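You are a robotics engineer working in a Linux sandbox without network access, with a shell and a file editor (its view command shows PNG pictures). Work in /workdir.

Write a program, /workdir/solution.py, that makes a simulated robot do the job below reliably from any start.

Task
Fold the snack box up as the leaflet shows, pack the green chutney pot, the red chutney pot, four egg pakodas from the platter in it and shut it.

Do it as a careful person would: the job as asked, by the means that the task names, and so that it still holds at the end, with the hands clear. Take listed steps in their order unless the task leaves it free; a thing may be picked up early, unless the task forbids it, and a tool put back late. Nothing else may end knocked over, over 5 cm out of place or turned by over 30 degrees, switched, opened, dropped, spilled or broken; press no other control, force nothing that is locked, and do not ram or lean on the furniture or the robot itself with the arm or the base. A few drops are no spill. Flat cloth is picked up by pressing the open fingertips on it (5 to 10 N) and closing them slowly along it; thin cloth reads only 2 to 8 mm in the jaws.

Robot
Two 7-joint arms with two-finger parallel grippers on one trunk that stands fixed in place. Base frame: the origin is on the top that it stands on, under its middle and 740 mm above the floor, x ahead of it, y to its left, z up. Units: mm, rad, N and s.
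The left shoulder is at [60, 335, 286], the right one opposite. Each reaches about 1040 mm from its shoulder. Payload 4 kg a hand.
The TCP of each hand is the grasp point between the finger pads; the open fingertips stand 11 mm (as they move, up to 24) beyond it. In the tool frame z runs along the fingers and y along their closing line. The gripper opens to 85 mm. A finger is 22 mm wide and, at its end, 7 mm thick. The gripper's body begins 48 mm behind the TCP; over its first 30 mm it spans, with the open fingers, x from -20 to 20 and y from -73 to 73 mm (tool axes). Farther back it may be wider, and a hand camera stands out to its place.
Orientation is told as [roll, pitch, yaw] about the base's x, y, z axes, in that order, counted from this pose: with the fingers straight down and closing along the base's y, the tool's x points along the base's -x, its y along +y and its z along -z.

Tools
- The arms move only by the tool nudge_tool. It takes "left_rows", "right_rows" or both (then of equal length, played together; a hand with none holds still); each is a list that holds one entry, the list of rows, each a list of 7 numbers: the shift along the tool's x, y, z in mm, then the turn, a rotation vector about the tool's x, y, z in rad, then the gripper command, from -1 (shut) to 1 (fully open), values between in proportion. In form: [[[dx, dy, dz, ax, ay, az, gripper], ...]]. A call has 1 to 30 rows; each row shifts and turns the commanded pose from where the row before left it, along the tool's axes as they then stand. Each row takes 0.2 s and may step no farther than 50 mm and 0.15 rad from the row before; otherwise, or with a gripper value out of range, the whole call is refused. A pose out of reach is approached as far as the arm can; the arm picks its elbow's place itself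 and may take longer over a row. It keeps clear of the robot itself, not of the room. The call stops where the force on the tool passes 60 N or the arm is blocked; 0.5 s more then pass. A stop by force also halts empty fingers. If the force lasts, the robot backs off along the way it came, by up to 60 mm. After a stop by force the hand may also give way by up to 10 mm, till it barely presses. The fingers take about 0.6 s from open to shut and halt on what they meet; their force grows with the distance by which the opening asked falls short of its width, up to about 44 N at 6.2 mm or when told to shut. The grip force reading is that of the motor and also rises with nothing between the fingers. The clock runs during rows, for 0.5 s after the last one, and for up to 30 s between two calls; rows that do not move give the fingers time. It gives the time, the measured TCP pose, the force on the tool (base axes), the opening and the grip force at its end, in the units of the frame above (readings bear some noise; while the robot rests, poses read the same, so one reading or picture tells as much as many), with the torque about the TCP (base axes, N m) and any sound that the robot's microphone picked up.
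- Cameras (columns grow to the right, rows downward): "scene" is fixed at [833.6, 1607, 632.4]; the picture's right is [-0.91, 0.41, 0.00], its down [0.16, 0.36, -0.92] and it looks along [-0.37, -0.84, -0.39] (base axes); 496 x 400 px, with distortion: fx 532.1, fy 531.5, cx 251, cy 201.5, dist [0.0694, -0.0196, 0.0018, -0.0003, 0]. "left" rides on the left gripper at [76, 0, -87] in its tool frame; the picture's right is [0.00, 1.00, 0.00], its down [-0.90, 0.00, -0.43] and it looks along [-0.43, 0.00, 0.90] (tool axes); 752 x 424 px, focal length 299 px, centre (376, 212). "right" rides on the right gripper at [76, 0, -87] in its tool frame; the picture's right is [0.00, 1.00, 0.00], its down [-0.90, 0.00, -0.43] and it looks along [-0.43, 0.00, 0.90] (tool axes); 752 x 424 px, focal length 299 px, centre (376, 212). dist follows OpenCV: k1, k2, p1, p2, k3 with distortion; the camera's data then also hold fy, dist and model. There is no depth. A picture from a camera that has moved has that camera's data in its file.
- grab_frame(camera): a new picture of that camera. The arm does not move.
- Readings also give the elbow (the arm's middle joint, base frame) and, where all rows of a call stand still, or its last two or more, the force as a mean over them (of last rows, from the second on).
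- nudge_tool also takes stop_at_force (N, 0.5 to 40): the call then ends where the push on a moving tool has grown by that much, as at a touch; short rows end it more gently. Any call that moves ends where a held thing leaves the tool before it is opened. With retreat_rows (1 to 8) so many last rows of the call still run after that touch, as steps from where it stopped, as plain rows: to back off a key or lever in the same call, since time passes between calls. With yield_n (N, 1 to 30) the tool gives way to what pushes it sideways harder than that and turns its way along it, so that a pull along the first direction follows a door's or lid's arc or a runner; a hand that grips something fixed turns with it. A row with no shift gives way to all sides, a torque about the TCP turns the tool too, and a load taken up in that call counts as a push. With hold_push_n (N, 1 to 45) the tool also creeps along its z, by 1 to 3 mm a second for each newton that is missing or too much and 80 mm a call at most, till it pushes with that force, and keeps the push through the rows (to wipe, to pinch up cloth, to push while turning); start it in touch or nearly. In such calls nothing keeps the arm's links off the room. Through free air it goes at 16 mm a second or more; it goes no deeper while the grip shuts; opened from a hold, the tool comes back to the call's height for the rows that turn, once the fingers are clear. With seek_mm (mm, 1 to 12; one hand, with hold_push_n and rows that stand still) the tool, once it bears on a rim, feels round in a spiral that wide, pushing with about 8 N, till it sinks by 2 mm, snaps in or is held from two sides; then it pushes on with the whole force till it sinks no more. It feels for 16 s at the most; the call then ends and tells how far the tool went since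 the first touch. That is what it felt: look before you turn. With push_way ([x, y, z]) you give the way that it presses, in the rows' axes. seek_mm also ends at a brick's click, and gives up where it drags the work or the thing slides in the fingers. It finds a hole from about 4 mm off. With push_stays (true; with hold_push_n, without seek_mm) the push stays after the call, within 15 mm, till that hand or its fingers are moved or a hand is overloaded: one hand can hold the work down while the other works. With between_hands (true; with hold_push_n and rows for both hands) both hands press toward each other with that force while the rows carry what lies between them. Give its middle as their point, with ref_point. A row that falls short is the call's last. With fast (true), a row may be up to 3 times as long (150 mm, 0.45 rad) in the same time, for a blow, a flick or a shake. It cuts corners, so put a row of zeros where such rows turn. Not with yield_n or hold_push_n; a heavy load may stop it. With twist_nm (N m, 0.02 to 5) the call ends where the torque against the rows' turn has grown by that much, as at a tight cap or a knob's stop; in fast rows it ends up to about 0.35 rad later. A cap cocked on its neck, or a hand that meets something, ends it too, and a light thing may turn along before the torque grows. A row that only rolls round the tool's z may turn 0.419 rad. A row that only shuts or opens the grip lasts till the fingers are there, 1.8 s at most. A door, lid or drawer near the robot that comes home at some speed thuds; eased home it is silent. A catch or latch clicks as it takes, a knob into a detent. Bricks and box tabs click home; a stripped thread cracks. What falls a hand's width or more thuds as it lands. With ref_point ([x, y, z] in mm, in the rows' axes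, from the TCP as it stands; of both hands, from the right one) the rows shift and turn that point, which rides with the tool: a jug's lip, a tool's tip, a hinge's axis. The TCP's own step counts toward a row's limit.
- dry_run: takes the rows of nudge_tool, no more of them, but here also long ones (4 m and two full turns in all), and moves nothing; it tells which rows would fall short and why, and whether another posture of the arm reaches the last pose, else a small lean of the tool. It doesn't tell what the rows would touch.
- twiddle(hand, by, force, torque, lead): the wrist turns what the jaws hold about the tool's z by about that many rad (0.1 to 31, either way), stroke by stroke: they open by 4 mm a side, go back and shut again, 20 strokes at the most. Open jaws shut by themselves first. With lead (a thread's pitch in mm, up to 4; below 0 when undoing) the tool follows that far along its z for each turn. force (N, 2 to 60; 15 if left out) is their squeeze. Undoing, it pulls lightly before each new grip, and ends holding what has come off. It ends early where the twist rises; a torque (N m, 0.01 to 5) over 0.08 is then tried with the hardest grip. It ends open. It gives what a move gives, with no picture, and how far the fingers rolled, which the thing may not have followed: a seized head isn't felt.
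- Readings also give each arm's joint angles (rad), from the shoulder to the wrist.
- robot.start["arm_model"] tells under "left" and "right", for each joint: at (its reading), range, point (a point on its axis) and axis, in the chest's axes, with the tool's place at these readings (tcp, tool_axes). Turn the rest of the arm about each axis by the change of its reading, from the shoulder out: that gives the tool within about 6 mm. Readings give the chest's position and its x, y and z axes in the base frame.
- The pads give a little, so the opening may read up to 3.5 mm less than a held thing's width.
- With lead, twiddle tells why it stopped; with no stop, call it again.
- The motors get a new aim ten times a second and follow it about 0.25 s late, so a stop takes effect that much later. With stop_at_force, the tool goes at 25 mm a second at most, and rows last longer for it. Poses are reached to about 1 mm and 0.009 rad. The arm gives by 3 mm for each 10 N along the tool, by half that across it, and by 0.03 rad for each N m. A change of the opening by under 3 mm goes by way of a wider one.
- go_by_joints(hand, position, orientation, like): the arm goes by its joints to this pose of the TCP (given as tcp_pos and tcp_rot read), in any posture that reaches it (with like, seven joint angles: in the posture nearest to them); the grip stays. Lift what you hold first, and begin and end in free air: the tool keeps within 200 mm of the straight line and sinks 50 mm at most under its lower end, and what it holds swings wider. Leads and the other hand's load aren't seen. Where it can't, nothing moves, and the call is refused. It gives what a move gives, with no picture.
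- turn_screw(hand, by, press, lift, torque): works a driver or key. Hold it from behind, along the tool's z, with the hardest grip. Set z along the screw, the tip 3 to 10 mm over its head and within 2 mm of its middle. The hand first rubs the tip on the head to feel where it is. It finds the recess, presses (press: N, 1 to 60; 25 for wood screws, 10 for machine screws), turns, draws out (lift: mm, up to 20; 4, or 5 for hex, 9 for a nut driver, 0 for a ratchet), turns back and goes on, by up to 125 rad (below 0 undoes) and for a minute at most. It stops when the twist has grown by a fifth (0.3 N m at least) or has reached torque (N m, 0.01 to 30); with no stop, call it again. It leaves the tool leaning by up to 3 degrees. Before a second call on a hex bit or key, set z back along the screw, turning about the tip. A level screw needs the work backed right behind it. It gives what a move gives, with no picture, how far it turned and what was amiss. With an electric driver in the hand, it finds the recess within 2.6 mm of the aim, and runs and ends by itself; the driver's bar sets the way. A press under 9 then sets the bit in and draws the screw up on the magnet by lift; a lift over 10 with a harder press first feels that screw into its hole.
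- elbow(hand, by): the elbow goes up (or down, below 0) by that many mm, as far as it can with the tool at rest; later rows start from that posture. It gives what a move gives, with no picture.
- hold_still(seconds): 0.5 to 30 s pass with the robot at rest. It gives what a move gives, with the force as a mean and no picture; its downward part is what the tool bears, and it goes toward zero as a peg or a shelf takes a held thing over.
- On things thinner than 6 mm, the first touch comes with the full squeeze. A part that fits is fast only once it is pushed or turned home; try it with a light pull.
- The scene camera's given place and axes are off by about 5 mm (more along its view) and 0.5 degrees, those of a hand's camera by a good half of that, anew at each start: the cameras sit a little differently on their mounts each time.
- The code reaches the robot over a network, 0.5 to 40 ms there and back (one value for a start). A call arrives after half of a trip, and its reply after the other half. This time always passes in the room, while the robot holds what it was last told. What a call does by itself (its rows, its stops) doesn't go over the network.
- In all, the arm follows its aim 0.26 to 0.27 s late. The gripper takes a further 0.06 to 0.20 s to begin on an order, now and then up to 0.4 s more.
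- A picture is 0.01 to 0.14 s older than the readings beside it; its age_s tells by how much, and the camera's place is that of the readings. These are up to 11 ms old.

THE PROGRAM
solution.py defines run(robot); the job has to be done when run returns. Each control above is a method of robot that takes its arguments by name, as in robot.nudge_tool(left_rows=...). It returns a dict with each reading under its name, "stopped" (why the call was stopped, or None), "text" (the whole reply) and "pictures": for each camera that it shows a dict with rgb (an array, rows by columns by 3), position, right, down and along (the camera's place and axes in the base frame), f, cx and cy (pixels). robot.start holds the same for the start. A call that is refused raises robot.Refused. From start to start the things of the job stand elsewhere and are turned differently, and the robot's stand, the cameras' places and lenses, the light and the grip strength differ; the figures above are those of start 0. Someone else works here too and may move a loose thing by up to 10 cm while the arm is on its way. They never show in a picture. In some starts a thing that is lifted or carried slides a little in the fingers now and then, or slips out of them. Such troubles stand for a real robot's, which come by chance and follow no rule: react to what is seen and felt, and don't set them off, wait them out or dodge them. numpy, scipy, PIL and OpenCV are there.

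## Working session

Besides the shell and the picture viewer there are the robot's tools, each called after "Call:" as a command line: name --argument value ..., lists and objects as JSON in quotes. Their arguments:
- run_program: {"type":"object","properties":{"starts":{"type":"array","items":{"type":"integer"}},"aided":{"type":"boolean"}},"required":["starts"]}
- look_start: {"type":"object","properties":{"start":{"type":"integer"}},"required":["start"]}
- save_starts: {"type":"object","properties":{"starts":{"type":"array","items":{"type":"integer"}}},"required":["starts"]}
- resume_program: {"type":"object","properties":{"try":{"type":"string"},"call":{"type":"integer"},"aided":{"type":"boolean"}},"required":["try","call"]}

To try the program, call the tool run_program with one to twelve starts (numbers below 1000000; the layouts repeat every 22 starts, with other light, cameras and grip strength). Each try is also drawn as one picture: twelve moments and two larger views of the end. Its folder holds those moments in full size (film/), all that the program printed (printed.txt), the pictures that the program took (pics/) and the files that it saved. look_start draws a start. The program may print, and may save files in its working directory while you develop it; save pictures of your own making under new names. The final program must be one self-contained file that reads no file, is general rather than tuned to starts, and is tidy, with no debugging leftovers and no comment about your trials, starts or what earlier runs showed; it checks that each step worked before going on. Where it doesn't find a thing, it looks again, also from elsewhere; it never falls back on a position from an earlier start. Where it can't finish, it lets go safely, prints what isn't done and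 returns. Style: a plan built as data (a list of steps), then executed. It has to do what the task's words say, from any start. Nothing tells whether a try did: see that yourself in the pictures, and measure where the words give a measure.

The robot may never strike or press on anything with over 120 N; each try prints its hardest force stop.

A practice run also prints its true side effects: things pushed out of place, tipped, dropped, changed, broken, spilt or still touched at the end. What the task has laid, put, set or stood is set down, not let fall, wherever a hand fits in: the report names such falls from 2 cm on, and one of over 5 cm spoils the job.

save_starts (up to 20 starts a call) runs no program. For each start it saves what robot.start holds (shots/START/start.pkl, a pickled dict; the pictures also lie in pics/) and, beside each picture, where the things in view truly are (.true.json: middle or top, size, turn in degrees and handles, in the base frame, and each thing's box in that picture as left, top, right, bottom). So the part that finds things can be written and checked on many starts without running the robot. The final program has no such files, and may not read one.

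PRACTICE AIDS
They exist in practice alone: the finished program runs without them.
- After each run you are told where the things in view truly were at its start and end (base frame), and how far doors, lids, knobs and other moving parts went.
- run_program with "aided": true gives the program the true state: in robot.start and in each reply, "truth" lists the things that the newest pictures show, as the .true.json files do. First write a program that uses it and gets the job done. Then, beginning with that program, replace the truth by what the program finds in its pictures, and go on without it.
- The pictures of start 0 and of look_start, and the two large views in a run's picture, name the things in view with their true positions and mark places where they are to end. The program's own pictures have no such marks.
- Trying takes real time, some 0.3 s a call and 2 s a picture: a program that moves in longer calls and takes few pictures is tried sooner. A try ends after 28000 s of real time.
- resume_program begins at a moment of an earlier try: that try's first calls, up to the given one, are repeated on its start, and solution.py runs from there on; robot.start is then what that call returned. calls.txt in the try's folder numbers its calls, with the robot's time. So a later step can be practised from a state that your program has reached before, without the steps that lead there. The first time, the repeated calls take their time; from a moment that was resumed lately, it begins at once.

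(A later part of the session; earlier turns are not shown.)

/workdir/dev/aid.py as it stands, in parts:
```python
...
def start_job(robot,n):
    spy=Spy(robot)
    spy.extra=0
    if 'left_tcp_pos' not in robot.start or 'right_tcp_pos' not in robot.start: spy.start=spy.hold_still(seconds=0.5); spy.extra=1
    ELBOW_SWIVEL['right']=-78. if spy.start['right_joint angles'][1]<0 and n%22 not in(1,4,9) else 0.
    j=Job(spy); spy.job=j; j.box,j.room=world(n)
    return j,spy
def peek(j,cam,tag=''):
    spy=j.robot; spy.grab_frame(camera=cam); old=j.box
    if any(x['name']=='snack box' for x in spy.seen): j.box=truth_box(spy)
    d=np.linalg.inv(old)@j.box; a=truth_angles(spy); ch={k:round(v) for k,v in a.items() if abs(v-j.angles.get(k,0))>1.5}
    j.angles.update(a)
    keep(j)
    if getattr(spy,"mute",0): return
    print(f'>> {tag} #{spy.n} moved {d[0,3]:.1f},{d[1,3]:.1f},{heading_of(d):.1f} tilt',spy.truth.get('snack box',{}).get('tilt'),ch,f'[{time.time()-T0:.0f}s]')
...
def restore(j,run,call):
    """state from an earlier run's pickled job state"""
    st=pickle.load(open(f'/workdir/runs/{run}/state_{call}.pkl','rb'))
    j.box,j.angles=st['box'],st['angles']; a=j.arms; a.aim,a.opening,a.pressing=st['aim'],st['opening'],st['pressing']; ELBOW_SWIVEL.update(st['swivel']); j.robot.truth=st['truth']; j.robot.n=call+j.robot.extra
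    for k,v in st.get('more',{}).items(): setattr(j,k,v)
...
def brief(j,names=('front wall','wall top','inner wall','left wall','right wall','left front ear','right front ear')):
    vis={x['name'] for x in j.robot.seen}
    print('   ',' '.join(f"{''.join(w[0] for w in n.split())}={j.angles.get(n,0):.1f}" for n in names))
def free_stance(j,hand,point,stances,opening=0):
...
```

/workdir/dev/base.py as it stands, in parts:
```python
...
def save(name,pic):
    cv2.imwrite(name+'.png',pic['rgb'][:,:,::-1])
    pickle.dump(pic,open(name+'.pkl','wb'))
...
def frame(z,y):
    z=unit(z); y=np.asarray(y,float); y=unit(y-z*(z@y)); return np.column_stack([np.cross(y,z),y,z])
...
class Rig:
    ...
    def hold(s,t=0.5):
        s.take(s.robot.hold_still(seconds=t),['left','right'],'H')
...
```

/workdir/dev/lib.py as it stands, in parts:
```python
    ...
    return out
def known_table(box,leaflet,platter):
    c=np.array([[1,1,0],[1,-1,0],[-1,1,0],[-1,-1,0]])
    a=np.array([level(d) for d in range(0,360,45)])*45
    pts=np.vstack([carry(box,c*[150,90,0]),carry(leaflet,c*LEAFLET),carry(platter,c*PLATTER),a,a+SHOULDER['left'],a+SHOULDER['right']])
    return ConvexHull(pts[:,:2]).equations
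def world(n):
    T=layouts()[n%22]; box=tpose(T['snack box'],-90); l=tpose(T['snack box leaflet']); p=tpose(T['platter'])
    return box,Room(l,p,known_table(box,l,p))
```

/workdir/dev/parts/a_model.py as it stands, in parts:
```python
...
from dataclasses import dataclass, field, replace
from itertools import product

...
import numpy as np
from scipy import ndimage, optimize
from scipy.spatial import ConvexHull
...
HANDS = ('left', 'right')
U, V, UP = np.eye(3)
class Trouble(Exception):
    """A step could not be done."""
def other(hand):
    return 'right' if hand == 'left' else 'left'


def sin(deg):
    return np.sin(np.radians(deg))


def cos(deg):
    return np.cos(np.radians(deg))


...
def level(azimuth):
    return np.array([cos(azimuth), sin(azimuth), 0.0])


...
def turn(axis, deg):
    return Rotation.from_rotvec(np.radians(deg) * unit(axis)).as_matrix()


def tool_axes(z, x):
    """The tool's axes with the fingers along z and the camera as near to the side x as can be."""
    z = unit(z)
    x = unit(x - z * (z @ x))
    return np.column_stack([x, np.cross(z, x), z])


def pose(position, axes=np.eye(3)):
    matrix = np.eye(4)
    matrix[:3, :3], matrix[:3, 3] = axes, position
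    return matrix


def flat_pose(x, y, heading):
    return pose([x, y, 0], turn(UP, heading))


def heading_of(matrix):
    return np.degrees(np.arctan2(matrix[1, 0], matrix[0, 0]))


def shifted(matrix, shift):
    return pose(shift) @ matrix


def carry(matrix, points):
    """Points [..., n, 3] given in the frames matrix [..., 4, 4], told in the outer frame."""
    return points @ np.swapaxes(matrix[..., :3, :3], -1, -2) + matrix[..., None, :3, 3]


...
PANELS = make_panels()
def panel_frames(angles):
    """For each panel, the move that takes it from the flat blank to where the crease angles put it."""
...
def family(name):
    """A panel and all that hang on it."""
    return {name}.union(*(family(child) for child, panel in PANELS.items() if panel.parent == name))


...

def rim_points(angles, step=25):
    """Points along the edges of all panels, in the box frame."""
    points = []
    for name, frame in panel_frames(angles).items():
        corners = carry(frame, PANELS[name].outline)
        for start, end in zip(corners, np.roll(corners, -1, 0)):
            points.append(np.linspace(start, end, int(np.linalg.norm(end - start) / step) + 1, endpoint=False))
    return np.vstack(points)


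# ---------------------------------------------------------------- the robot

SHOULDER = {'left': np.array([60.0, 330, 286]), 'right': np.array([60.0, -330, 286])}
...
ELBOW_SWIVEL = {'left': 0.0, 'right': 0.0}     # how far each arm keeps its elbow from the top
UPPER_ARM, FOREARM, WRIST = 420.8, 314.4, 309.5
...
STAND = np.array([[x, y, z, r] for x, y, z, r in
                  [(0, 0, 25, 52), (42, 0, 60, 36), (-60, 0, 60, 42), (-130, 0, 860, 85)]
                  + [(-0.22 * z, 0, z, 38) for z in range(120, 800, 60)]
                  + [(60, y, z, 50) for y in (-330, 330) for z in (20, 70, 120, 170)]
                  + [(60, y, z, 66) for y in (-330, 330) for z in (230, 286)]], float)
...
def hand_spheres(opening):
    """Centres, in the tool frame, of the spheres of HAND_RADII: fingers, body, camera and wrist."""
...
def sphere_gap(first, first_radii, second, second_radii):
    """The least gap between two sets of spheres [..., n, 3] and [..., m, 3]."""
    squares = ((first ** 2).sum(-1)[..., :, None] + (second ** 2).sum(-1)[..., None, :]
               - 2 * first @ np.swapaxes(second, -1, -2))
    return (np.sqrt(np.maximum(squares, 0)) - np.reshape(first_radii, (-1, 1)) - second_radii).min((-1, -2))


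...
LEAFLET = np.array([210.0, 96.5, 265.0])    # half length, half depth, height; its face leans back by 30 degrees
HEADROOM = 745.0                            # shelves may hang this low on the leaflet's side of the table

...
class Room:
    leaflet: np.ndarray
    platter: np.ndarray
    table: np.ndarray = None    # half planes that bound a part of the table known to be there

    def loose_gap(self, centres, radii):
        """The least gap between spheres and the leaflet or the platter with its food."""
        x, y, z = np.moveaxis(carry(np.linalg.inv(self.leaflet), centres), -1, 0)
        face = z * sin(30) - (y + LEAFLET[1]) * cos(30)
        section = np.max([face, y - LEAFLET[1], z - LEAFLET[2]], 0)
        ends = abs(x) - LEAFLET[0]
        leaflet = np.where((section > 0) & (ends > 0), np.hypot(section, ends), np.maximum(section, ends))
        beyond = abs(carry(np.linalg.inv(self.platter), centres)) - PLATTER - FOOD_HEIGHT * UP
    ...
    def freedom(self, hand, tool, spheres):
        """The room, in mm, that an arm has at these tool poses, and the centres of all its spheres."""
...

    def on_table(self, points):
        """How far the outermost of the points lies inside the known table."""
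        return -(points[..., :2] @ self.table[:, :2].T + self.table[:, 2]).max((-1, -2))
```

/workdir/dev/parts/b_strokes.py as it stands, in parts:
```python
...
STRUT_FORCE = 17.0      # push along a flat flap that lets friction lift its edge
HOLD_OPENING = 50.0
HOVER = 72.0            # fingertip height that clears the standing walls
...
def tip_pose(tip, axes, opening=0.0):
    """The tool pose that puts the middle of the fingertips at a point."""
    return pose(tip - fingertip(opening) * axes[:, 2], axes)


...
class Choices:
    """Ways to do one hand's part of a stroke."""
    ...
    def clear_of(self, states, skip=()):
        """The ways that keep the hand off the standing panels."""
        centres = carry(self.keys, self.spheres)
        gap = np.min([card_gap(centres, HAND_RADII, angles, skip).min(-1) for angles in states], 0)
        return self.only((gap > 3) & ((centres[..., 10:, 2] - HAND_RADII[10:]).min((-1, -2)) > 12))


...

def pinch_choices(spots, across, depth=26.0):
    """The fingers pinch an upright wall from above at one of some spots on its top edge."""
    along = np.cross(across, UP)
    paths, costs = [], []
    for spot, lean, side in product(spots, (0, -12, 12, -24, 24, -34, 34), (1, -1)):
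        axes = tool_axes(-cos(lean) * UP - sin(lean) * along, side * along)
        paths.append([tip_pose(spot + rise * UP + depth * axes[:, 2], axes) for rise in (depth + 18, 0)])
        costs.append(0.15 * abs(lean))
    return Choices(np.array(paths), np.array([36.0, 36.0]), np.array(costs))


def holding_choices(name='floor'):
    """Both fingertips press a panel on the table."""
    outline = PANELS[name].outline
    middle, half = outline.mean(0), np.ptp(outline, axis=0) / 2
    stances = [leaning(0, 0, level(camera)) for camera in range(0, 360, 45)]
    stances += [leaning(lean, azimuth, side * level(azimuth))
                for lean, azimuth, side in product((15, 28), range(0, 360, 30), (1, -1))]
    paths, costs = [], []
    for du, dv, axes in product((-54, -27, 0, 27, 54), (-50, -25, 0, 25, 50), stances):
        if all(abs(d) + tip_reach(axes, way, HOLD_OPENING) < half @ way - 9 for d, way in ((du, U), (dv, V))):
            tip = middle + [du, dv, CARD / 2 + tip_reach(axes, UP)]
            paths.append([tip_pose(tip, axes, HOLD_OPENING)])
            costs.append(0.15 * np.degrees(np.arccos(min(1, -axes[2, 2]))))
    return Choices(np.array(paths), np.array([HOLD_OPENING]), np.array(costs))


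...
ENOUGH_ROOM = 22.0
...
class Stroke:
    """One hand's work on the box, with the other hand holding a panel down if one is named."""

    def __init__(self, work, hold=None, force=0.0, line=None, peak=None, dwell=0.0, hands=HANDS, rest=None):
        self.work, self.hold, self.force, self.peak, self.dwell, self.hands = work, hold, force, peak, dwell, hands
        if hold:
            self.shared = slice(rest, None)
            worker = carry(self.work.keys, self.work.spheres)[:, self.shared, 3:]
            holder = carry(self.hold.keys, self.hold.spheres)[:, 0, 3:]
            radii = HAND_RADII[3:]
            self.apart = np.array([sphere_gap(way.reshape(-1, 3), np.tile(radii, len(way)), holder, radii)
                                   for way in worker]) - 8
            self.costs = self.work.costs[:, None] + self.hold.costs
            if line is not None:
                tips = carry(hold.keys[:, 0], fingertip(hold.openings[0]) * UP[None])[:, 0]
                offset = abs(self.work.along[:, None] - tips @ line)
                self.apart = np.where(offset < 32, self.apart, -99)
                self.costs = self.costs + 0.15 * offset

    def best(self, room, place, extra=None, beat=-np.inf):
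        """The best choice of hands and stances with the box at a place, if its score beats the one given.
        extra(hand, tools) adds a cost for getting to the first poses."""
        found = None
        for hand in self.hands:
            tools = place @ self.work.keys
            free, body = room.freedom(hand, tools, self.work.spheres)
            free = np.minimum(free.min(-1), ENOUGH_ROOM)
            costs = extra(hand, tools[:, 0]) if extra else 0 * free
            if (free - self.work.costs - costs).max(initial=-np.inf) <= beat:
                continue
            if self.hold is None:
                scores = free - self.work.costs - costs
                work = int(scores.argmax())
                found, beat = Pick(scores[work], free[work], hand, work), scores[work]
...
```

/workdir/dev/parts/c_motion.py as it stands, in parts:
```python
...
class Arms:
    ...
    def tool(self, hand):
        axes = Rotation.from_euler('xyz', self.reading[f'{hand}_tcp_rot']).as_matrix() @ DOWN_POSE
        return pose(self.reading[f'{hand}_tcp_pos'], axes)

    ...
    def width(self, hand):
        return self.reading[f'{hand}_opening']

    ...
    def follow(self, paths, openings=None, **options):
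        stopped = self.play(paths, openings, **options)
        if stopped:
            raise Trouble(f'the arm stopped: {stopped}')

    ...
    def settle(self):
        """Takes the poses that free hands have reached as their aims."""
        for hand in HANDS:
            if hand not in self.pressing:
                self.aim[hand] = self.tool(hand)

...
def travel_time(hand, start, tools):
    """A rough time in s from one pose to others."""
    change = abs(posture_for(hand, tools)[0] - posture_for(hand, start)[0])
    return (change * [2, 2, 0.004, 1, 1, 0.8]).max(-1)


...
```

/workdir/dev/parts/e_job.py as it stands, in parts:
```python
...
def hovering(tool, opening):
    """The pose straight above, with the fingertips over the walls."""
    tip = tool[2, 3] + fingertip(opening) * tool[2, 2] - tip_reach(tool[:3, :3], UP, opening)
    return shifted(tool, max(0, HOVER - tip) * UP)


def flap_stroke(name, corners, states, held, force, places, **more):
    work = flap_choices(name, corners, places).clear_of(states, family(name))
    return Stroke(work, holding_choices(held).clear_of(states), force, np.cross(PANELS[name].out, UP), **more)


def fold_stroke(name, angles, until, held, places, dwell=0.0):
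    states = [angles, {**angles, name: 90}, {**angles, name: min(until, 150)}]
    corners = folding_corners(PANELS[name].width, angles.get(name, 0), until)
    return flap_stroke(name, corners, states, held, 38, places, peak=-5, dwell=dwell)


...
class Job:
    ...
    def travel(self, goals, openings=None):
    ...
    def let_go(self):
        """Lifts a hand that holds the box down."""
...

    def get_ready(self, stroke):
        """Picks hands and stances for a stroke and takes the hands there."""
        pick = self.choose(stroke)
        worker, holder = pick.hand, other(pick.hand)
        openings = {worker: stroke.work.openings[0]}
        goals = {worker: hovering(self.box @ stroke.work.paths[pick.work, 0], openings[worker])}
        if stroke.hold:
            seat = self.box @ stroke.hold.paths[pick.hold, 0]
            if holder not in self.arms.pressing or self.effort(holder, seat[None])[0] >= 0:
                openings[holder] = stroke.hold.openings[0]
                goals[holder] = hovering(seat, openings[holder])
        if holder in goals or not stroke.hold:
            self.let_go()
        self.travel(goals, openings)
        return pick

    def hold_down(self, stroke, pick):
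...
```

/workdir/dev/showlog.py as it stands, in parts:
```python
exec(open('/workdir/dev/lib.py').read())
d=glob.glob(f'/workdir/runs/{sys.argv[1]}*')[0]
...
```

```bash
cd /workdir; python - <<'EOF'
p='dev/parts/a_model.py'; s=open(p).read()
s=s.replace('''def flat_pose(x, y, heading):
    return pose([x, y, 0], turn(UP, heading))
''','''def flat_pose(x, y, heading):
    """Poses on the table; the arguments may be arrays of one shape."""
    zero = np.zeros(np.shape(heading))
    rows = [cos(heading), -sin(heading), zero, x, sin(heading), cos(heading), zero, y, zero, zero, zero + 1, zero,
            zero, zero, zero, zero + 1]
    return np.stack(rows, -1).reshape(*zero.shape, 4, 4)


def flat_place(matrix):
    return np.array([matrix[0, 3], matrix[1, 3], heading_of(matrix)])
''')
a=s.index('def rim_points'); b=s.index('# ---------------------------------------------------------------- the robot')
s=s[:a]+'''def card_points(angles, names=PANELS, step=22):
    """Points along the edges and the middle lines of panels, in the box frame."""
    points, frames = [], panel_frames(angles)
    for name in names:
        corners = carry(frames[name], PANELS[name].outline)
        lines = list(zip(corners, np.roll(corners, -1, 0)))
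        if PANELS[name].width > 100:
            lines += [(corners[0], corners[2]), (corners[1], corners[3])]
        points += [np.linspace(start, end, int(np.linalg.norm(end - start) / step) + 1, endpoint=False)
                   for start, end in lines]
    return np.vstack(points)


'''+s[b:]
a=s.index('    def on_table')
s=s[:a]+'''    def on_table(self, points):
        """How far the outermost of the points lies inside the known table."""
        return -(points[..., :2] @ self.table[:, :2].T + self.table[:, 2]).max((-1, -2))

    def card_room(self, places, flat, raised):
        """The least gap that points of the card have to the things on the table, with the box at each of some
        places. Card that lies flat can pass under the robot's stand."""
        if self.maps is None:
            axis = np.arange(-MAP_SPAN, MAP_SPAN + 1, MAP_STEP)
            spots = np.stack(np.meshgrid(axis, axis, [0.0], indexing='ij'), -1)
            loose = self.loose_gap(spots, 0)
            feet = STAND[STAND[:, 2] < 200]
            stand = (np.linalg.norm(spots[..., :2] - feet[:, :2], axis=-1) - feet[:, 3]).min(-1)
            self.maps = loose, np.minimum(loose, stand)
        gaps = []
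        for points, clearance in zip((flat, raised), self.maps):
            cells = np.rint((carry(places[..., :2, :], points) if False else carry(places, points)[..., :2]) / MAP_STEP)
            cells = np.clip(cells.astype(int) + MAP_SPAN // MAP_STEP, 0, len(clearance) - 1)
            gaps.append(clearance[cells[..., 0], cells[..., 1]].min(-1, initial=99))
        return np.minimum(*gaps)
'''.replace("(carry(places[..., :2, :], points) if False else carry(places, points)[..., :2])","carry(places, points)[..., :2]")
s=s.replace("    table: np.ndarray = None    # half planes that bound a part of the table known to be there\n","    table: np.ndarray           # half planes that bound a part of the table known to be there\n    maps: tuple = field(default=None, init=False)\n")
s=s.replace("HEADROOM = 745.0 ","MAP_SPAN, MAP_STEP = 1200, 4\nHEADROOM = 745.0 ")
open(p,'w').write(s)

p='dev/parts/b_strokes.py'; s=open(p).read()
a=s.index('def pinch_choices'); b=s.index('def holding_choices')
s=s[:a]+'''def sliding_grips(angles, depth):
    """Ways to pinch one of the standing walls from above, to slide the box by it."""
    spots = [([u, 86.5 * sv, 54.6], U) for side, sv in (('left', -1), ('right', 1)) for u in (-42, 42)
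             if angles.get(f'{side} wall', 0) > 80]
    if angles.get('wall top', 0) > 80:
        spots += [([88, v, 56.5], V) for v in (-40, 40)]
    paths, costs = [], []
    for (spot, along), lean, side in product(spots, (0, -24, 24), (1, -1)):
        axes = tool_axes(-cos(lean) * UP - sin(lean) * along, side * along)
        paths.append([tip_pose(spot + rise * UP + depth * axes[:, 2], axes) for rise in (depth + 18, 0)])
        costs.append(0.15 * abs(lean))
    ways = Choices(np.array(paths), np.array([PINCH_OPENING] * 2), np.array(costs))
    return ways.clear_of([angles], {'left wall', 'right wall', *family('front wall')})


'''+s[b:]
s=s.replace("HOLD_OPENING = 50.0","HOLD_OPENING, PINCH_OPENING = 50.0, 32.0")
s=s.replace('''    def __init__(self, work, hold=None, force=0.0, line=None, peak=None, dwell=0.0, hands=HANDS, rest=None):
        self.work, self.hold, self.force, self.peak, self.dwell, self.hands = work, hold, force, peak, dwell, hands
''','''    def __init__(self, work, hold=None, force=0.0, line=None, peak=None, dwell=0.0, hands=HANDS, rest=None,
                 sweep=np.zeros((0, 3)), support=PANELS['floor'].outline * 0.7):
        """sweep are points of the card that need free room, support those that need the table under them."""
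        self.work, self.hold, self.force, self.peak, self.dwell, self.hands = work, hold, force, peak, dwell, hands
        self.sweep, self.support = sweep, support
''')
s=s.replace('''    def best(self, room, place, extra=None, beat=-np.inf):''','''    def card_room(self, room, places):
        return np.minimum(room.card_room(places, self.sweep[:0], self.sweep) - 4,
                          room.on_table(carry(places, self.support)))

    def promise(self, room, places):
        """A quick upper bound on the score at many places, from the wrists' reach alone."""
        def reach(hand, ways):
            wrists = ways.keys[..., :3, 3] - WRIST * ways.keys[..., :3, 2]
            shoulders = carry(np.linalg.inv(places), SHOULDER[hand][None])[:, 0]
            spans = np.sqrt((wrists ** 2).sum(-1)[..., None] - 2 * wrists @ shoulders.T + (shoulders ** 2).sum(-1))
            free = np.minimum(np.minimum(spans - 250, 726 - spans).min(1), ENOUGH_ROOM)
            return (free - ways.costs[:, None]).max(0, initial=-999)

        scores = [reach(hand, self.work) + (reach(other(hand), self.hold) - ENOUGH_ROOM if self.hold else 0)
                  for hand in self.hands]
        return np.max(scores, 0) + 3 * np.minimum(self.card_room(room, places), 0)

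    def best(self, room, place, extra=None, beat=-np.inf):''')
s=s.replace('''        found = None
        for hand in self.hands:''','''        found = None
        if self.card_room(room, place) < 0:
            return None
        for hand in self.hands:''')
open(p,'w').write(s)
EOF
cat > dev/parts/d_slide.py <<'EOF'


# ---------------------------------------------------------------- sliding the box to a better place

CELL = np.array([20.0, 20.0, 6.0])      # x, y and heading
CELL_RANGE = np.array([19, 19, 35])
CELL_COST = np.array([0.25, 0.25, 0.3])
GRIP_COST = 7.0


class Slides:
    """The places to which the box can be slid from where it is, with what it costs and the way there."""

    def __init__(self, room, box, angles, depth):
        self.room, self.grips = room, sliding_grips(angles, depth)
        points = card_points(angles)
        raised = (points[:, 2] > 6) | (abs(points[:, :2]) < 88).all(1)
        self.flat, self.raised = points[~raised], points[raised]
        self.weight = np.array([[-20, -30, 0], [-20, 30, 0], [-20 if angles.get('back wall') else -100, 0, 0]])
        self.slack = min(0, self.card_gap(box) - 1)

        cells = np.stack(np.meshgrid(*(np.arange(-n, n + 1) for n in CELL_RANGE), indexing='ij'), -1)
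        coords = flat_place(box) + cells * CELL
        near = room.on_table(flat_pose(*np.moveaxis(coords, -1, 0))[..., None, :3, 3]) > -60
        gaps = np.full(near.shape, -99.0)
        gaps[near] = np.concatenate([self.card_gap(flat_pose(*part.T))
                                     for part in np.array_split(coords[near], 40)])
        free = gaps > self.slack
        self.coords, self.gaps = coords[free], gaps[free]
        self.places = flat_pose(*self.coords.T)
        count = len(self.coords)
        index = np.full(np.add(free.shape, 1), -1)
        index[:-1, :-1, :-1][free] = np.arange(count)
        stands = room.on_table(carry(self.places, self.weight)) > 10
        stands[index[tuple(CELL_RANGE)]] = True

        self.holds = list(product(HANDS, range(len(self.grips.costs))))
        edges = []
        for layer, (hand, grip) in enumerate(self.holds, 1):
            spare = self.hand_room(hand, grip, self.places)
            held = np.r_[spare > 0, False]
            toll = 1 + np.clip(1 - np.minimum(spare, self.gaps) / 15, 0, 1) * 4
            for axis in range(3):
                beside = np.roll(index, -1, axis)[:-1, :-1, :-1][free]
                nodes = np.flatnonzero(held[:-1] & held[beside])
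                edges.append([layer * count + nodes, layer * count + beside[nodes],
                              CELL_COST[axis] * np.maximum(toll[nodes], toll[beside[nodes]])])
            nodes = np.flatnonzero(held[:-1] & stands)
            edges.append([nodes, layer * count + nodes, (GRIP_COST + self.grips.costs[grip]) / 2 + 0 * nodes])
        starts, ends, costs = (np.concatenate(part) for part in zip(*edges))
        graph = sparse.csr_matrix((costs, (starts, ends)), shape=[count * (len(self.holds) + 1)] * 2)
        costs, self.previous = csgraph.dijkstra(graph, False, index[tuple(CELL_RANGE)], True)
        self.costs = costs[:count]

    def card_gap(self, places):
        return self.room.card_room(places, self.flat, self.raised) - 9

    def hand_room(self, hand, grip, places):
        tools = places @ self.grips.keys[grip, -1]
        spans = np.linalg.norm(tools[:, :3, 3] - WRIST * tools[:, :3, 2] - SHOULDER[hand], axis=-1)
        spare = np.minimum(spans - 250, 726 - spans)
        spare[spare > 0] = self.room.freedom(hand, tools[spare > 0], self.grips.spheres[-1])[0]
        return spare - 3

    def best_for(self, strokes, tries=260):
        """The place that suits the first stroke, and the ones after it as well as can be."""
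        nodes = np.flatnonzero(np.isfinite(self.costs) & (self.gaps > 0))
        nodes = nodes[strokes[0].promise(self.room, self.places[nodes]) > -12] if len(nodes) else nodes
        if not len(nodes):
            return None

        def worth(scores):
            return scores[0] + sum(0.7 ** n * np.maximum(score, -25) for n, score in enumerate(scores[1:], 1))

        bounds = worth([stroke.promise(self.room, self.places[nodes]) for stroke in strokes])
        bounds -= 0.3 * self.costs[nodes]
        found, beat = None, -np.inf
        for _ in range(tries):
            at = bounds.argmax()
            if bounds[at] <= beat + 2:
                break
            node, scores = nodes[at], []
            for stroke in strokes:
                pick = stroke.best(self.room, self.places[node])
                scores.append(pick.score if pick and pick.room > 0 else -99)
                if scores[0] == -99:
                    break
            value = worth(scores) - 0.3 * self.costs[node]
            if scores[0] > -99 and value > beat:
                found, beat = node, value
            apart = np.linalg.norm((self.coords[nodes] - self.coords[node]) / CELL * [1, 1, 0.6], axis=1)
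            bounds -= np.clip(bounds[at] - value, 0, 30) * 0.6 * np.exp(-(apart / 2) ** 2)
            bounds[at] = -np.inf
        return found

    def legs_to(self, node):
        """For each grip on the way to a place: the hand, the grip's poses and the places that the box passes."""
        chain = [node]
        while self.previous[chain[-1]] >= 0:
            chain.append(self.previous[chain[-1]])
        legs = []
        for layer, states in groupby(chain[::-1], lambda state: state // len(self.coords)):
            nodes = np.array(list(states)) % len(self.coords)
            if layer:
                hand, grip = self.holds[layer - 1]
                legs.append((hand, self.grips.paths[grip], self.straighten(hand, grip, self.coords[nodes])))
        return legs

    def straighten(self, hand, grip, corners):
        def line(start, end):
            return np.linspace(start, end, int(np.abs((end - start) / CELL).max() * 2) + 2)[1:]

        def spare(coords):
            places = flat_pose(*coords.T)
            return min(self.card_gap(places).min(), self.hand_room(hand, grip, places).min(), 12)

        way, at = [corners[:1]], 0
        while at < len(corners) - 1:
            to = next((to for to in range(len(corners) - 1, at + 1, -1)
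                       if spare(line(corners[at], corners[to])) > spare(corners[at:to + 1]) - 3), at + 1)
            way.append(line(corners[at], corners[to]))
            at = to
        return flat_pose(*np.vstack(way).T)
EOF
sed -i 's/^from itertools import product/from itertools import groupby, product/; s/^from scipy import ndimage, optimize/from scipy import ndimage, optimize, sparse\nfrom scipy.sparse import csgraph/' dev/parts/a_model.py
python - <<'EOF'
p='/workdir/dev/lib.py'; s=open(p).read()
a=s.index('def known_table'); b=s.index('def world')
s=s[:a]+'''def true_table(n):
    r=np.sqrt(.5); n%=22
    if n==1: return np.array([[1,0,-310],[-1,0,-470],[0,-1,-452],[0,1,-900.]])
    if n==4: return np.array([[1,0,-700],[-1,0,-62],[0,1,-428],[0,-1,-900.]])
    if n==9: return np.array([[1,0,-650],[-1,0,-122],[0,1,-376],[0,-1,-900.]])
    return np.array([[-r,r,-275],[r,-r,-480],[r,r,-940],[-r,-r,-200.]])
'''+s[b:].replace('known_table(box,l,p)','true_table(n)')
open(p,'w').write(s)
p='/workdir/dev/parts/e_job.py'; s=open(p).read()
s=s.replace('''    return Stroke(work, holding_choices(held).clear_of(states), force, np.cross(PANELS[name].out, UP), **more)''','''    return Stroke(work, holding_choices(held).clear_of(states), force, np.cross(PANELS[name].out, UP),
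                  sweep=card_points(states[0], family(name)), support=underlay(held, name), **more)''')
s=s.replace('''def flap_stroke(''','''def underlay(*names):
    """Points that must lie on the table for work on these panels."""
    outlines = [PANELS[name].outline for name in names]
    return np.vstack([outline.mean(0) + 0.7 * (outline - outline.mean(0)) for outline in outlines])


def flap_stroke(''')
open(p,'w').write(s)
EOF
cat > /tmp/t5.py <<'EOF'
exec(open('/workdir/dev/lib.py').read())
ang={'left wall':91,'right wall':91,'left front ear':90,'right front ear':90,'front wall':90,'wall top':85,'inner wall':95,'left back ear':-43,'right back ear':-43}
t=time.time()
S=[fold_stroke(n,ang,125,'lid',p) for n,p in (('left wing',(-20,0,20)),('right wing',(-20,0,20)),('lid flap',(-40,0,40)))]
print('strokes',time.time()-t,[(len(s.work.costs),len(s.hold.costs)) for s in S])
for n in map(int,sys.argv[1:]):
    box,room=world(n); ELBOW_SWIVEL['right']=-78. if n not in (1,4,9) else 0
    t=time.time(); sl=Slides(room,box,ang,26); t1=time.time()-t
    node=sl.best_for(S); t2=time.time()-t
    if node is None: print(n,'none',len(sl.coords),np.isfinite(sl.costs).sum()); continue
    picks=[s.best(room,sl.places[node]) for s in S]
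    legs=sl.legs_to(node)
    print(n,len(sl.coords),np.isfinite(sl.costs).sum(),f'{t1:.1f}s {t2:.1f}s',flat_place(box),'->',sl.coords[node],f'cost {sl.costs[node]:.0f}',[(h[0],len(w)) for h,g,w in legs],[(p.hand[0],round(p.room),round(p.score)) if p else None for p in picks])
EOF
python /tmp/t5.py 8 0
```

```text
strokes 0.854769229888916 [(38, 357), (38, 357), (42, 426)]
8 11344 4608 4.4s 5.5s [266. 394.  22.] -> [106. 474. 154.] cost 19 [('l', 47)] [('l', 22, 18), ('r', 22, 18), ('l', 22, 18)]
0 11770 3887 3.5s 4.0s [215. 420.  40.] -> [515. 440.   4.] cost 15 [('l', 32)] [('r', 22, 18), ('l', 22, 17), ('l', 22, 13)]
```

```bash
cd /workdir; (python /tmp/t5.py 1 2 3 4 5 6 7 9 10 11 > /tmp/o1.txt &  python /tmp/t5.py 12 13 14 15 16 17 18 19 20 21 > /tmp/o2.txt; wait); cat /tmp/o1.txt /tmp/o2.txt | grep -v strokes
```

```text
1 15029 4789 6.2s 6.5s [163. 113. -96.] -> [223. 353.  78.] cost 24 [('l', 62)] [('l', 22, 18), ('r', 22, 18), ('r', 22, 14)]
2 31944 18140 10.7s 11.4s [239. 388.  58.] -> [199. 568. 106.] cost 16 [('l', 20)] [('l', 22, 18), ('r', 22, 13), ('r', 22, 18)]
3 20653 12150 6.4s 7.3s [247. 432.  71.] -> [527. 352.  -7.] cost 21 [('l', 30)] [('r', 22, 18), ('l', 22, 19), ('l', 22, 15)]
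4 7044 2240 3.4s 4.0s [162. -58.  80.] -> [ -18. -278.  146.] cost 18 [('l', 42)] [('l', 22, 16), ('r', 22, 15), ('r', 22, 11)]
5 16234 6012 5.3s 6.5s [207. 420.  31.] -> [207. 580. 109.] cost 14 [('l', 28)] [('l', 22, 18), ('r', 22, 14), ('r', 21, 14)]
6 9733 4265 3.7s 4.7s [225. 421.  32.] -> [205. 581. 116.] cost 13 [('l', 30)] [('l', 22, 18), ('r', 22, 14), ('r', 22, 18)]
7 24974 13491 8.5s 9.6s [262. 332.  38.] -> [202. 572. 110.] cost 18 [('l', 31)] [('l', 22, 18), ('r', 22, 14), ('r', 21, 14)]
9 10904 4590 3.8s 4.9s [  77. -162.   95.] -> [  37. -422.  257.] cost 35 [('l', 42), ('r', 25)] [('l', 22, 16), ('r', 22, 14), ('r', 22, 11)]
10 16390 6547 5.4s 5.9s [219. 415.  57.] -> [ 99. 475. 159.] cost 20 [('l', 37)] [('l', 22, 18), ('r', 22, 18), ('l', 22, 16)]
11 12559 5823 4.5s 5.4s [233. 423.  55.] -> [133. 483. 151.] cost 17 [('l', 38)] [('l', 22, 18), ('r', 22, 18), ('l', 21, 15)]
12 17281 8960 5.9s 6.9s [277. 338.  49.] -> [237. 598. 109.] cost 18 [('l', 28)] [('l', 22, 18), ('r', 22, 14), ('r', 22, 20)]
13 10921 5236 3.5s 4.9s [234. 454.  19.] -> [254. 614. 103.] cost 13 [('l', 30)] [('l', 22, 18), ('r', 22, 14), ('r', 22, 20)]
14 13210 5437 4.1s 4.7s [255. 401.  50.] -> [335. 641.  74.] cost 14 [('l', 26)] [('l', 22, 14), ('l', 22, 13), ('r', 22, 18)]
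15 17154 8815 5.3s 6.4s [278. 340.  63.] -> [198. 580. 111.] cost 30 [('l', 31)] [('l', 22, 18), ('r', 22, 14), ('r', 22, 18)]
16 17149 7711 5.6s 6.6s [262. 417.  55.] -> [182. 557. 109.] cost 14 [('l', 21)] [('l', 22, 18), ('r', 22, 13), ('r', 21, 17)]
17 19643 11405 6.5s 8.1s [265. 382.  51.] -> [225. 602. 111.] cost 15 [('l', 24)] [('l', 22, 18), ('r', 22, 14), ('r', 22, 20)]
18 11851 3483 4.0s 4.4s [221. 456.  53.] -> [321. 616.  77.] cost 12 [('l', 18)] [('l', 22, 15), ('l', 22, 13), ('r', 22, 20)]
19 16439 7385 5.5s 6.8s [233. 408.  42.] -> [233. 608. 108.] cost 13 [('l', 24)] [('l', 22, 18), ('r', 22, 14), ('r', 22, 20)]
20 7150 2117 2.9s 3.3s [219. 440.  42.] -> [ 99. 420.  66.] cost 14 [('l', 14)] [('r', 15, 9), ('r', 14, 8), ('l', 15, 6)]
21 9542 3267 3.5s 4.2s [274. 423.  14.] -> [214. 583. 110.] cost 15 [('l', 34)] [('l', 22, 18), ('r', 22, 14), ('r', 22, 18)]
```

```bash
cd /workdir; sed -i 's/(abs(points\[:, :2\]) < 88).all(1)/(abs(points[:, :2]) < 92).all(1)/' dev/parts/d_slide.py; python - <<'EOF'
p='/workdir/dev/parts/e_job.py'; s=open(p).read()
s=s.replace('''        if holder in goals or not stroke.hold:
            self.let_go()
''','''        if holder in goals or not stroke.hold:
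            self.let_go()
        if not stroke.hold:
            goals.update(self.make_way(worker, self.box @ stroke.work.keys[pick.work]))
''')
s=s.replace('''    def get_ready(self, stroke):''','''    def make_way(self, worker, tools):
        """A goal for the idle hand, if it would be in the way of the other one at these poses."""
        arms, idle = self.arms, other(worker)
        bodies = self.room.freedom(worker, tools, hand_spheres(FULL_OPENING))[1].reshape(-1, 3)
        radii = np.tile(BODY_RADII, len(tools))
        toward = self.box[:3, 3] - SHOULDER[idle]
        azimuths = np.degrees(np.arctan2(toward[1], toward[0])) + np.arange(-90, 91, 15)
        spots = np.array([arms.tool(idle)] + [
            pose(SHOULDER[idle] * [1, 1, 0] + reach * level(azimuth) + height * UP, tool_axes(-UP, level(azimuth + roll)))
            for azimuth, reach, height, roll in product(azimuths, (300, 400, 500, 600), (180, 330), (-70, 0, 70))])
        free, body = self.room.freedom(idle, spots, hand_spheres(arms.opening[idle]))
        apart = sphere_gap(body, BODY_RADII, bodies, radii)
        apart = np.minimum(apart, card_gap(carry(np.linalg.inv(self.box), body), BODY_RADII, self.angles) + 15)
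        if apart[0] > 25 and spots[0, 2, 3] > 110:
            return {}
        inside = self.room.on_table(spots[:, None, :3, 3])
        scores = np.minimum(np.min([free, apart - 25, inside + 150], 0), 15) - 3 * travel_time(idle, spots[0], spots)
        return {idle: spots[1 + scores[1:].argmax()]}

    def slide(self, hand, grip, places):
        """Pinches a wall and leads the box through some places."""
        arms = self.arms
        self.let_go()
        goals = {hand: hovering(self.box @ grip[0], PINCH_OPENING), **self.make_way(hand, places[::3] @ grip[1])}
        self.travel(goals, {hand: PINCH_OPENING})
        arms.follow({hand: self.box @ grip[[0, 1, 1]]})
        arms.follow({hand: self.box @ grip[[1, 1, 1]]}, {hand: 0})
        if not 1 < arms.width(hand) < 14:
            raise Trouble('the fingers have missed the wall')
        arms.follow({hand: shifted(places[1:], 1.5 * UP) @ grip[1]}, carrying=True)
        self.box = flat_pose(*flat_place(arms.tool(hand) @ np.linalg.inv(grip[1])))
        arms.follow({hand: self.box @ grip[[1, 1, 1, 1, 0]]}, {hand: [0, 18, 18, 18, 18]})

    def move_for(self, strokes):
        """Slides the box to where the hands have room for the first stroke, and if it can be for the next ones."""
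        slides = Slides(self.room, self.box, self.angles, 26)
        node = slides.best_for(strokes)
        if node is None:
            raise Trouble('there is no place for the box where the hands have room')
        for leg in slides.legs_to(node):
            self.slide(*leg)

    def get_ready(self, stroke):''')
open(p,'w').write(s)
p='/workdir/dev/aid.py'; s=open(p).read()
s=s.replace("print('   ',' '.join(","print('',' '.join(")
s+='''
LID=('left back ear','right back ear','back wall','lid','left wing','right wing','lid flap','left wall','right wall')
def look(j,tag='',names=LID,cam='scene'):
    old=j.box; j.robot.mute=1; peek(j,cam); d=np.linalg.inv(old)@j.box
    vis={x['name'][10:].replace('side','wall').replace('lid wing','wing').replace('lid front flap','lid flap') for x in j.robot.seen}
    print(f"@{j.robot.n} {tag} d{d[0,3]:.0f},{d[1,3]:.0f},{heading_of(d):.1f} tilt{j.robot.truth.get('snack box',{}).get('tilt')}",' '.join(f"{''.join(w[0] for w in n.split()) if n!='left wing' and n!='right wing' else n[0]+'wg'}={j.angles.get(n,0):.0f}" for n in names if n in vis))
'''
open(p,'w').write(s)
EOF
cat > solution.py <<'EOF'
exec(open('/workdir/dev/aid.py').read())
def run(robot):
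    j,spy=start_job(robot,8); restore(j,'039_start8',145); a=j.arms; spy.quiet=1
    j.angles['right back ear']=-43
    a.settle(); a.follow({'left':[shifted(a.tool('left'),60*UP)]})
    S=[fold_stroke(n,j.angles,125,'lid',p) for n,p in (('left wing',(-20,0,20)),('right wing',(-20,0,20)),('lid flap',(-40,0,40)))]
    j.move_for(S); print(flat_place(j.box))
    j.travel(j.make_way('right',a.tool('right')[None]) or {'left':shifted(a.tool('left'),100*UP)})
    look(j,'slid'); print([x['name'] for x in spy.seen])
EOF
```

```text
(no output)
```

Call:
resume_program --try "039_start8" --call 145 --aided true

```text
start 8: the program ran to its end; ended at 304 s after 8 calls; force stops 0; side effects: none; picture: runs/040_start8/film.png
truly, at the start (base frame, mm): snack box middle [266.0, 394.0, 2.0], turned 112.0 degrees; green chutney pot middle [663.0, 569.0, 26.0], turned -129.0 degrees; snack box inside top [264.0, 394.0, 3.0], turned 112.0 degrees; red chutney pot middle [614.0, 508.0, 26.0], turned -129.0 degrees; egg pakoda middle [490.0, 610.0, 25.0], turned 121.0 degrees; egg pakoda middle [598.0, 622.0, 25.0], turned -169.0 degrees; egg pakoda middle [540.0, 670.0, 25.0], turned 51.0 degrees; egg pakoda middle [549.0, 562.0, 25.0], turned -99.0 degrees; snack box right front ear middle [334.0, 542.0, 2.0], turned to -0.0 degrees (shut 90.0, open 0.0); platter middle [578.0, 588.0, 6.0], turned -129.0 degrees; snack box inner wall middle [431.0, 459.0, 2.0], turned to -0.0 degrees (shut 90.0, open 0.0); snack box wall top middle [403.0, 449.0, 2.0], turned to -0.0 degrees (shut 90.0, open 0.0); snack box front wall middle [376.0, 438.0, 2.0], turned to -0.0 degrees (shut 90.0, open 0.0); snack box right side middle [224.0, 499.0, 2.0], turned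 to 0.0 degrees (shut 90.0, open 0.0); snack box left front ear middle [416.0, 332.0, 2.0], turned to -0.0 degrees (shut 90.0, open 0.0); snack box leaflet middle [442.0, 99.0, 133.0], turned -145.0 degrees
truly, at the end (base frame, mm): snack box middle [249.0, 595.0, 2.0], turned -163.0 degrees; green chutney pot middle [663.0, 569.0, 26.0], turned -129.0 degrees; snack box inside top [249.0, 594.0, 3.0], turned -163.0 degrees; red chutney pot middle [614.0, 508.0, 26.0], turned -129.0 degrees; egg pakoda middle [490.0, 610.0, 25.0], turned 121.0 degrees; egg pakoda middle [598.0, 622.0, 25.0], turned -169.0 degrees; egg pakoda middle [540.0, 670.0, 25.0], turned 51.0 degrees; egg pakoda middle [549.0, 562.0, 25.0], turned -99.0 degrees; snack box wall top middle [223.0, 680.0, 55.0], turned to 81.1 degrees (shut 90.0, open 0.0); snack box leaflet middle [442.0, 99.0, 133.0], turned -145.0 degrees; snack box front wall middle [222.0, 683.0, 28.0], turned to 89.6 degrees (shut 90.0, open 0.0); snack box inner wall middle [224.0, 676.0, 29.0], turned to 98.0 degrees (shut 90.0, open 0.0); snack box right front ear middle [169.0, 663.0, 27.0], turned to 89.6 degrees (shut 90.0, open 0.0); snack box lid flap middle [348.0, 271.0, 2.0], turned to 0.0 degrees (shut 90.0, open 0.0); snack box right side middle [167.0, 570.0, 28.0], turned to 91.4 degrees (shut 90.0, open 0.0); snack box left side middle [331.0, 620.0, 28.0], turned to 91.4 degrees (shut 90.0, open 0.0)
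truly, parts that move: snack box right front ear turns from 90 (shut) to 0 (open) degrees: -0 at the start, -0 to 90 on the way, 89.6 at the end; snack box inner wall turns from 90 (shut) to 0 (open) degrees: -0 at the start, -0 to 109.2 on the way, 98 at the end; snack box wall top turns from 90 (shut) to 0 (open) degrees: -0 at the start, -0 to 84.5 on the way, 81.1 at the end; snack box front wall turns from 90 (shut) to 0 (open) degrees: -0 at the start, -0 to 90.5 on the way, 89.6 at the end; snack box right side turns from 90 (shut) to 0 (open) degrees: 0 at the start, 0 to 91.6 on the way, 91.4 at the end; snack box left front ear turns from 90 (shut) to 0 (open) degrees: -0 at the start, -0 to -0 on the way, -0 at the end; snack box left side turns from 90 (shut) to 0 (open) degrees: 91.6 at the start, 91.4 to 91.6 on the way, 91.4 at the end; snack box left back ear turns from 90 (shut) to 0 (open) degrees: -43.2 at the start, -43.2 to -43.2 on the way, -43.2 at the end
[249.8 596.1 107. ]
@153 slid d-0,1,0.1 tilt0 lf=0 lw=91 rw=91
['snack box', 'green chutney pot', 'snack box inside', 'red chutney pot', 'egg pakoda', 'egg pakoda', 'egg pakoda', 'egg pakoda', 'snack box wall top', 'snack box leaflet', 'snack box front wall', 'snack box inner wall', 'snack box right front ear', 'snack box lid flap', 'snack box right side', 'snack box left side']
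```

```bash
cd /workdir; python -c "
from PIL import Image
f=Image.open('runs/040_start8/film.png'); f.crop((0,400,1280,1000)).save('dev/v.png')"
```

```text
(no output)
```

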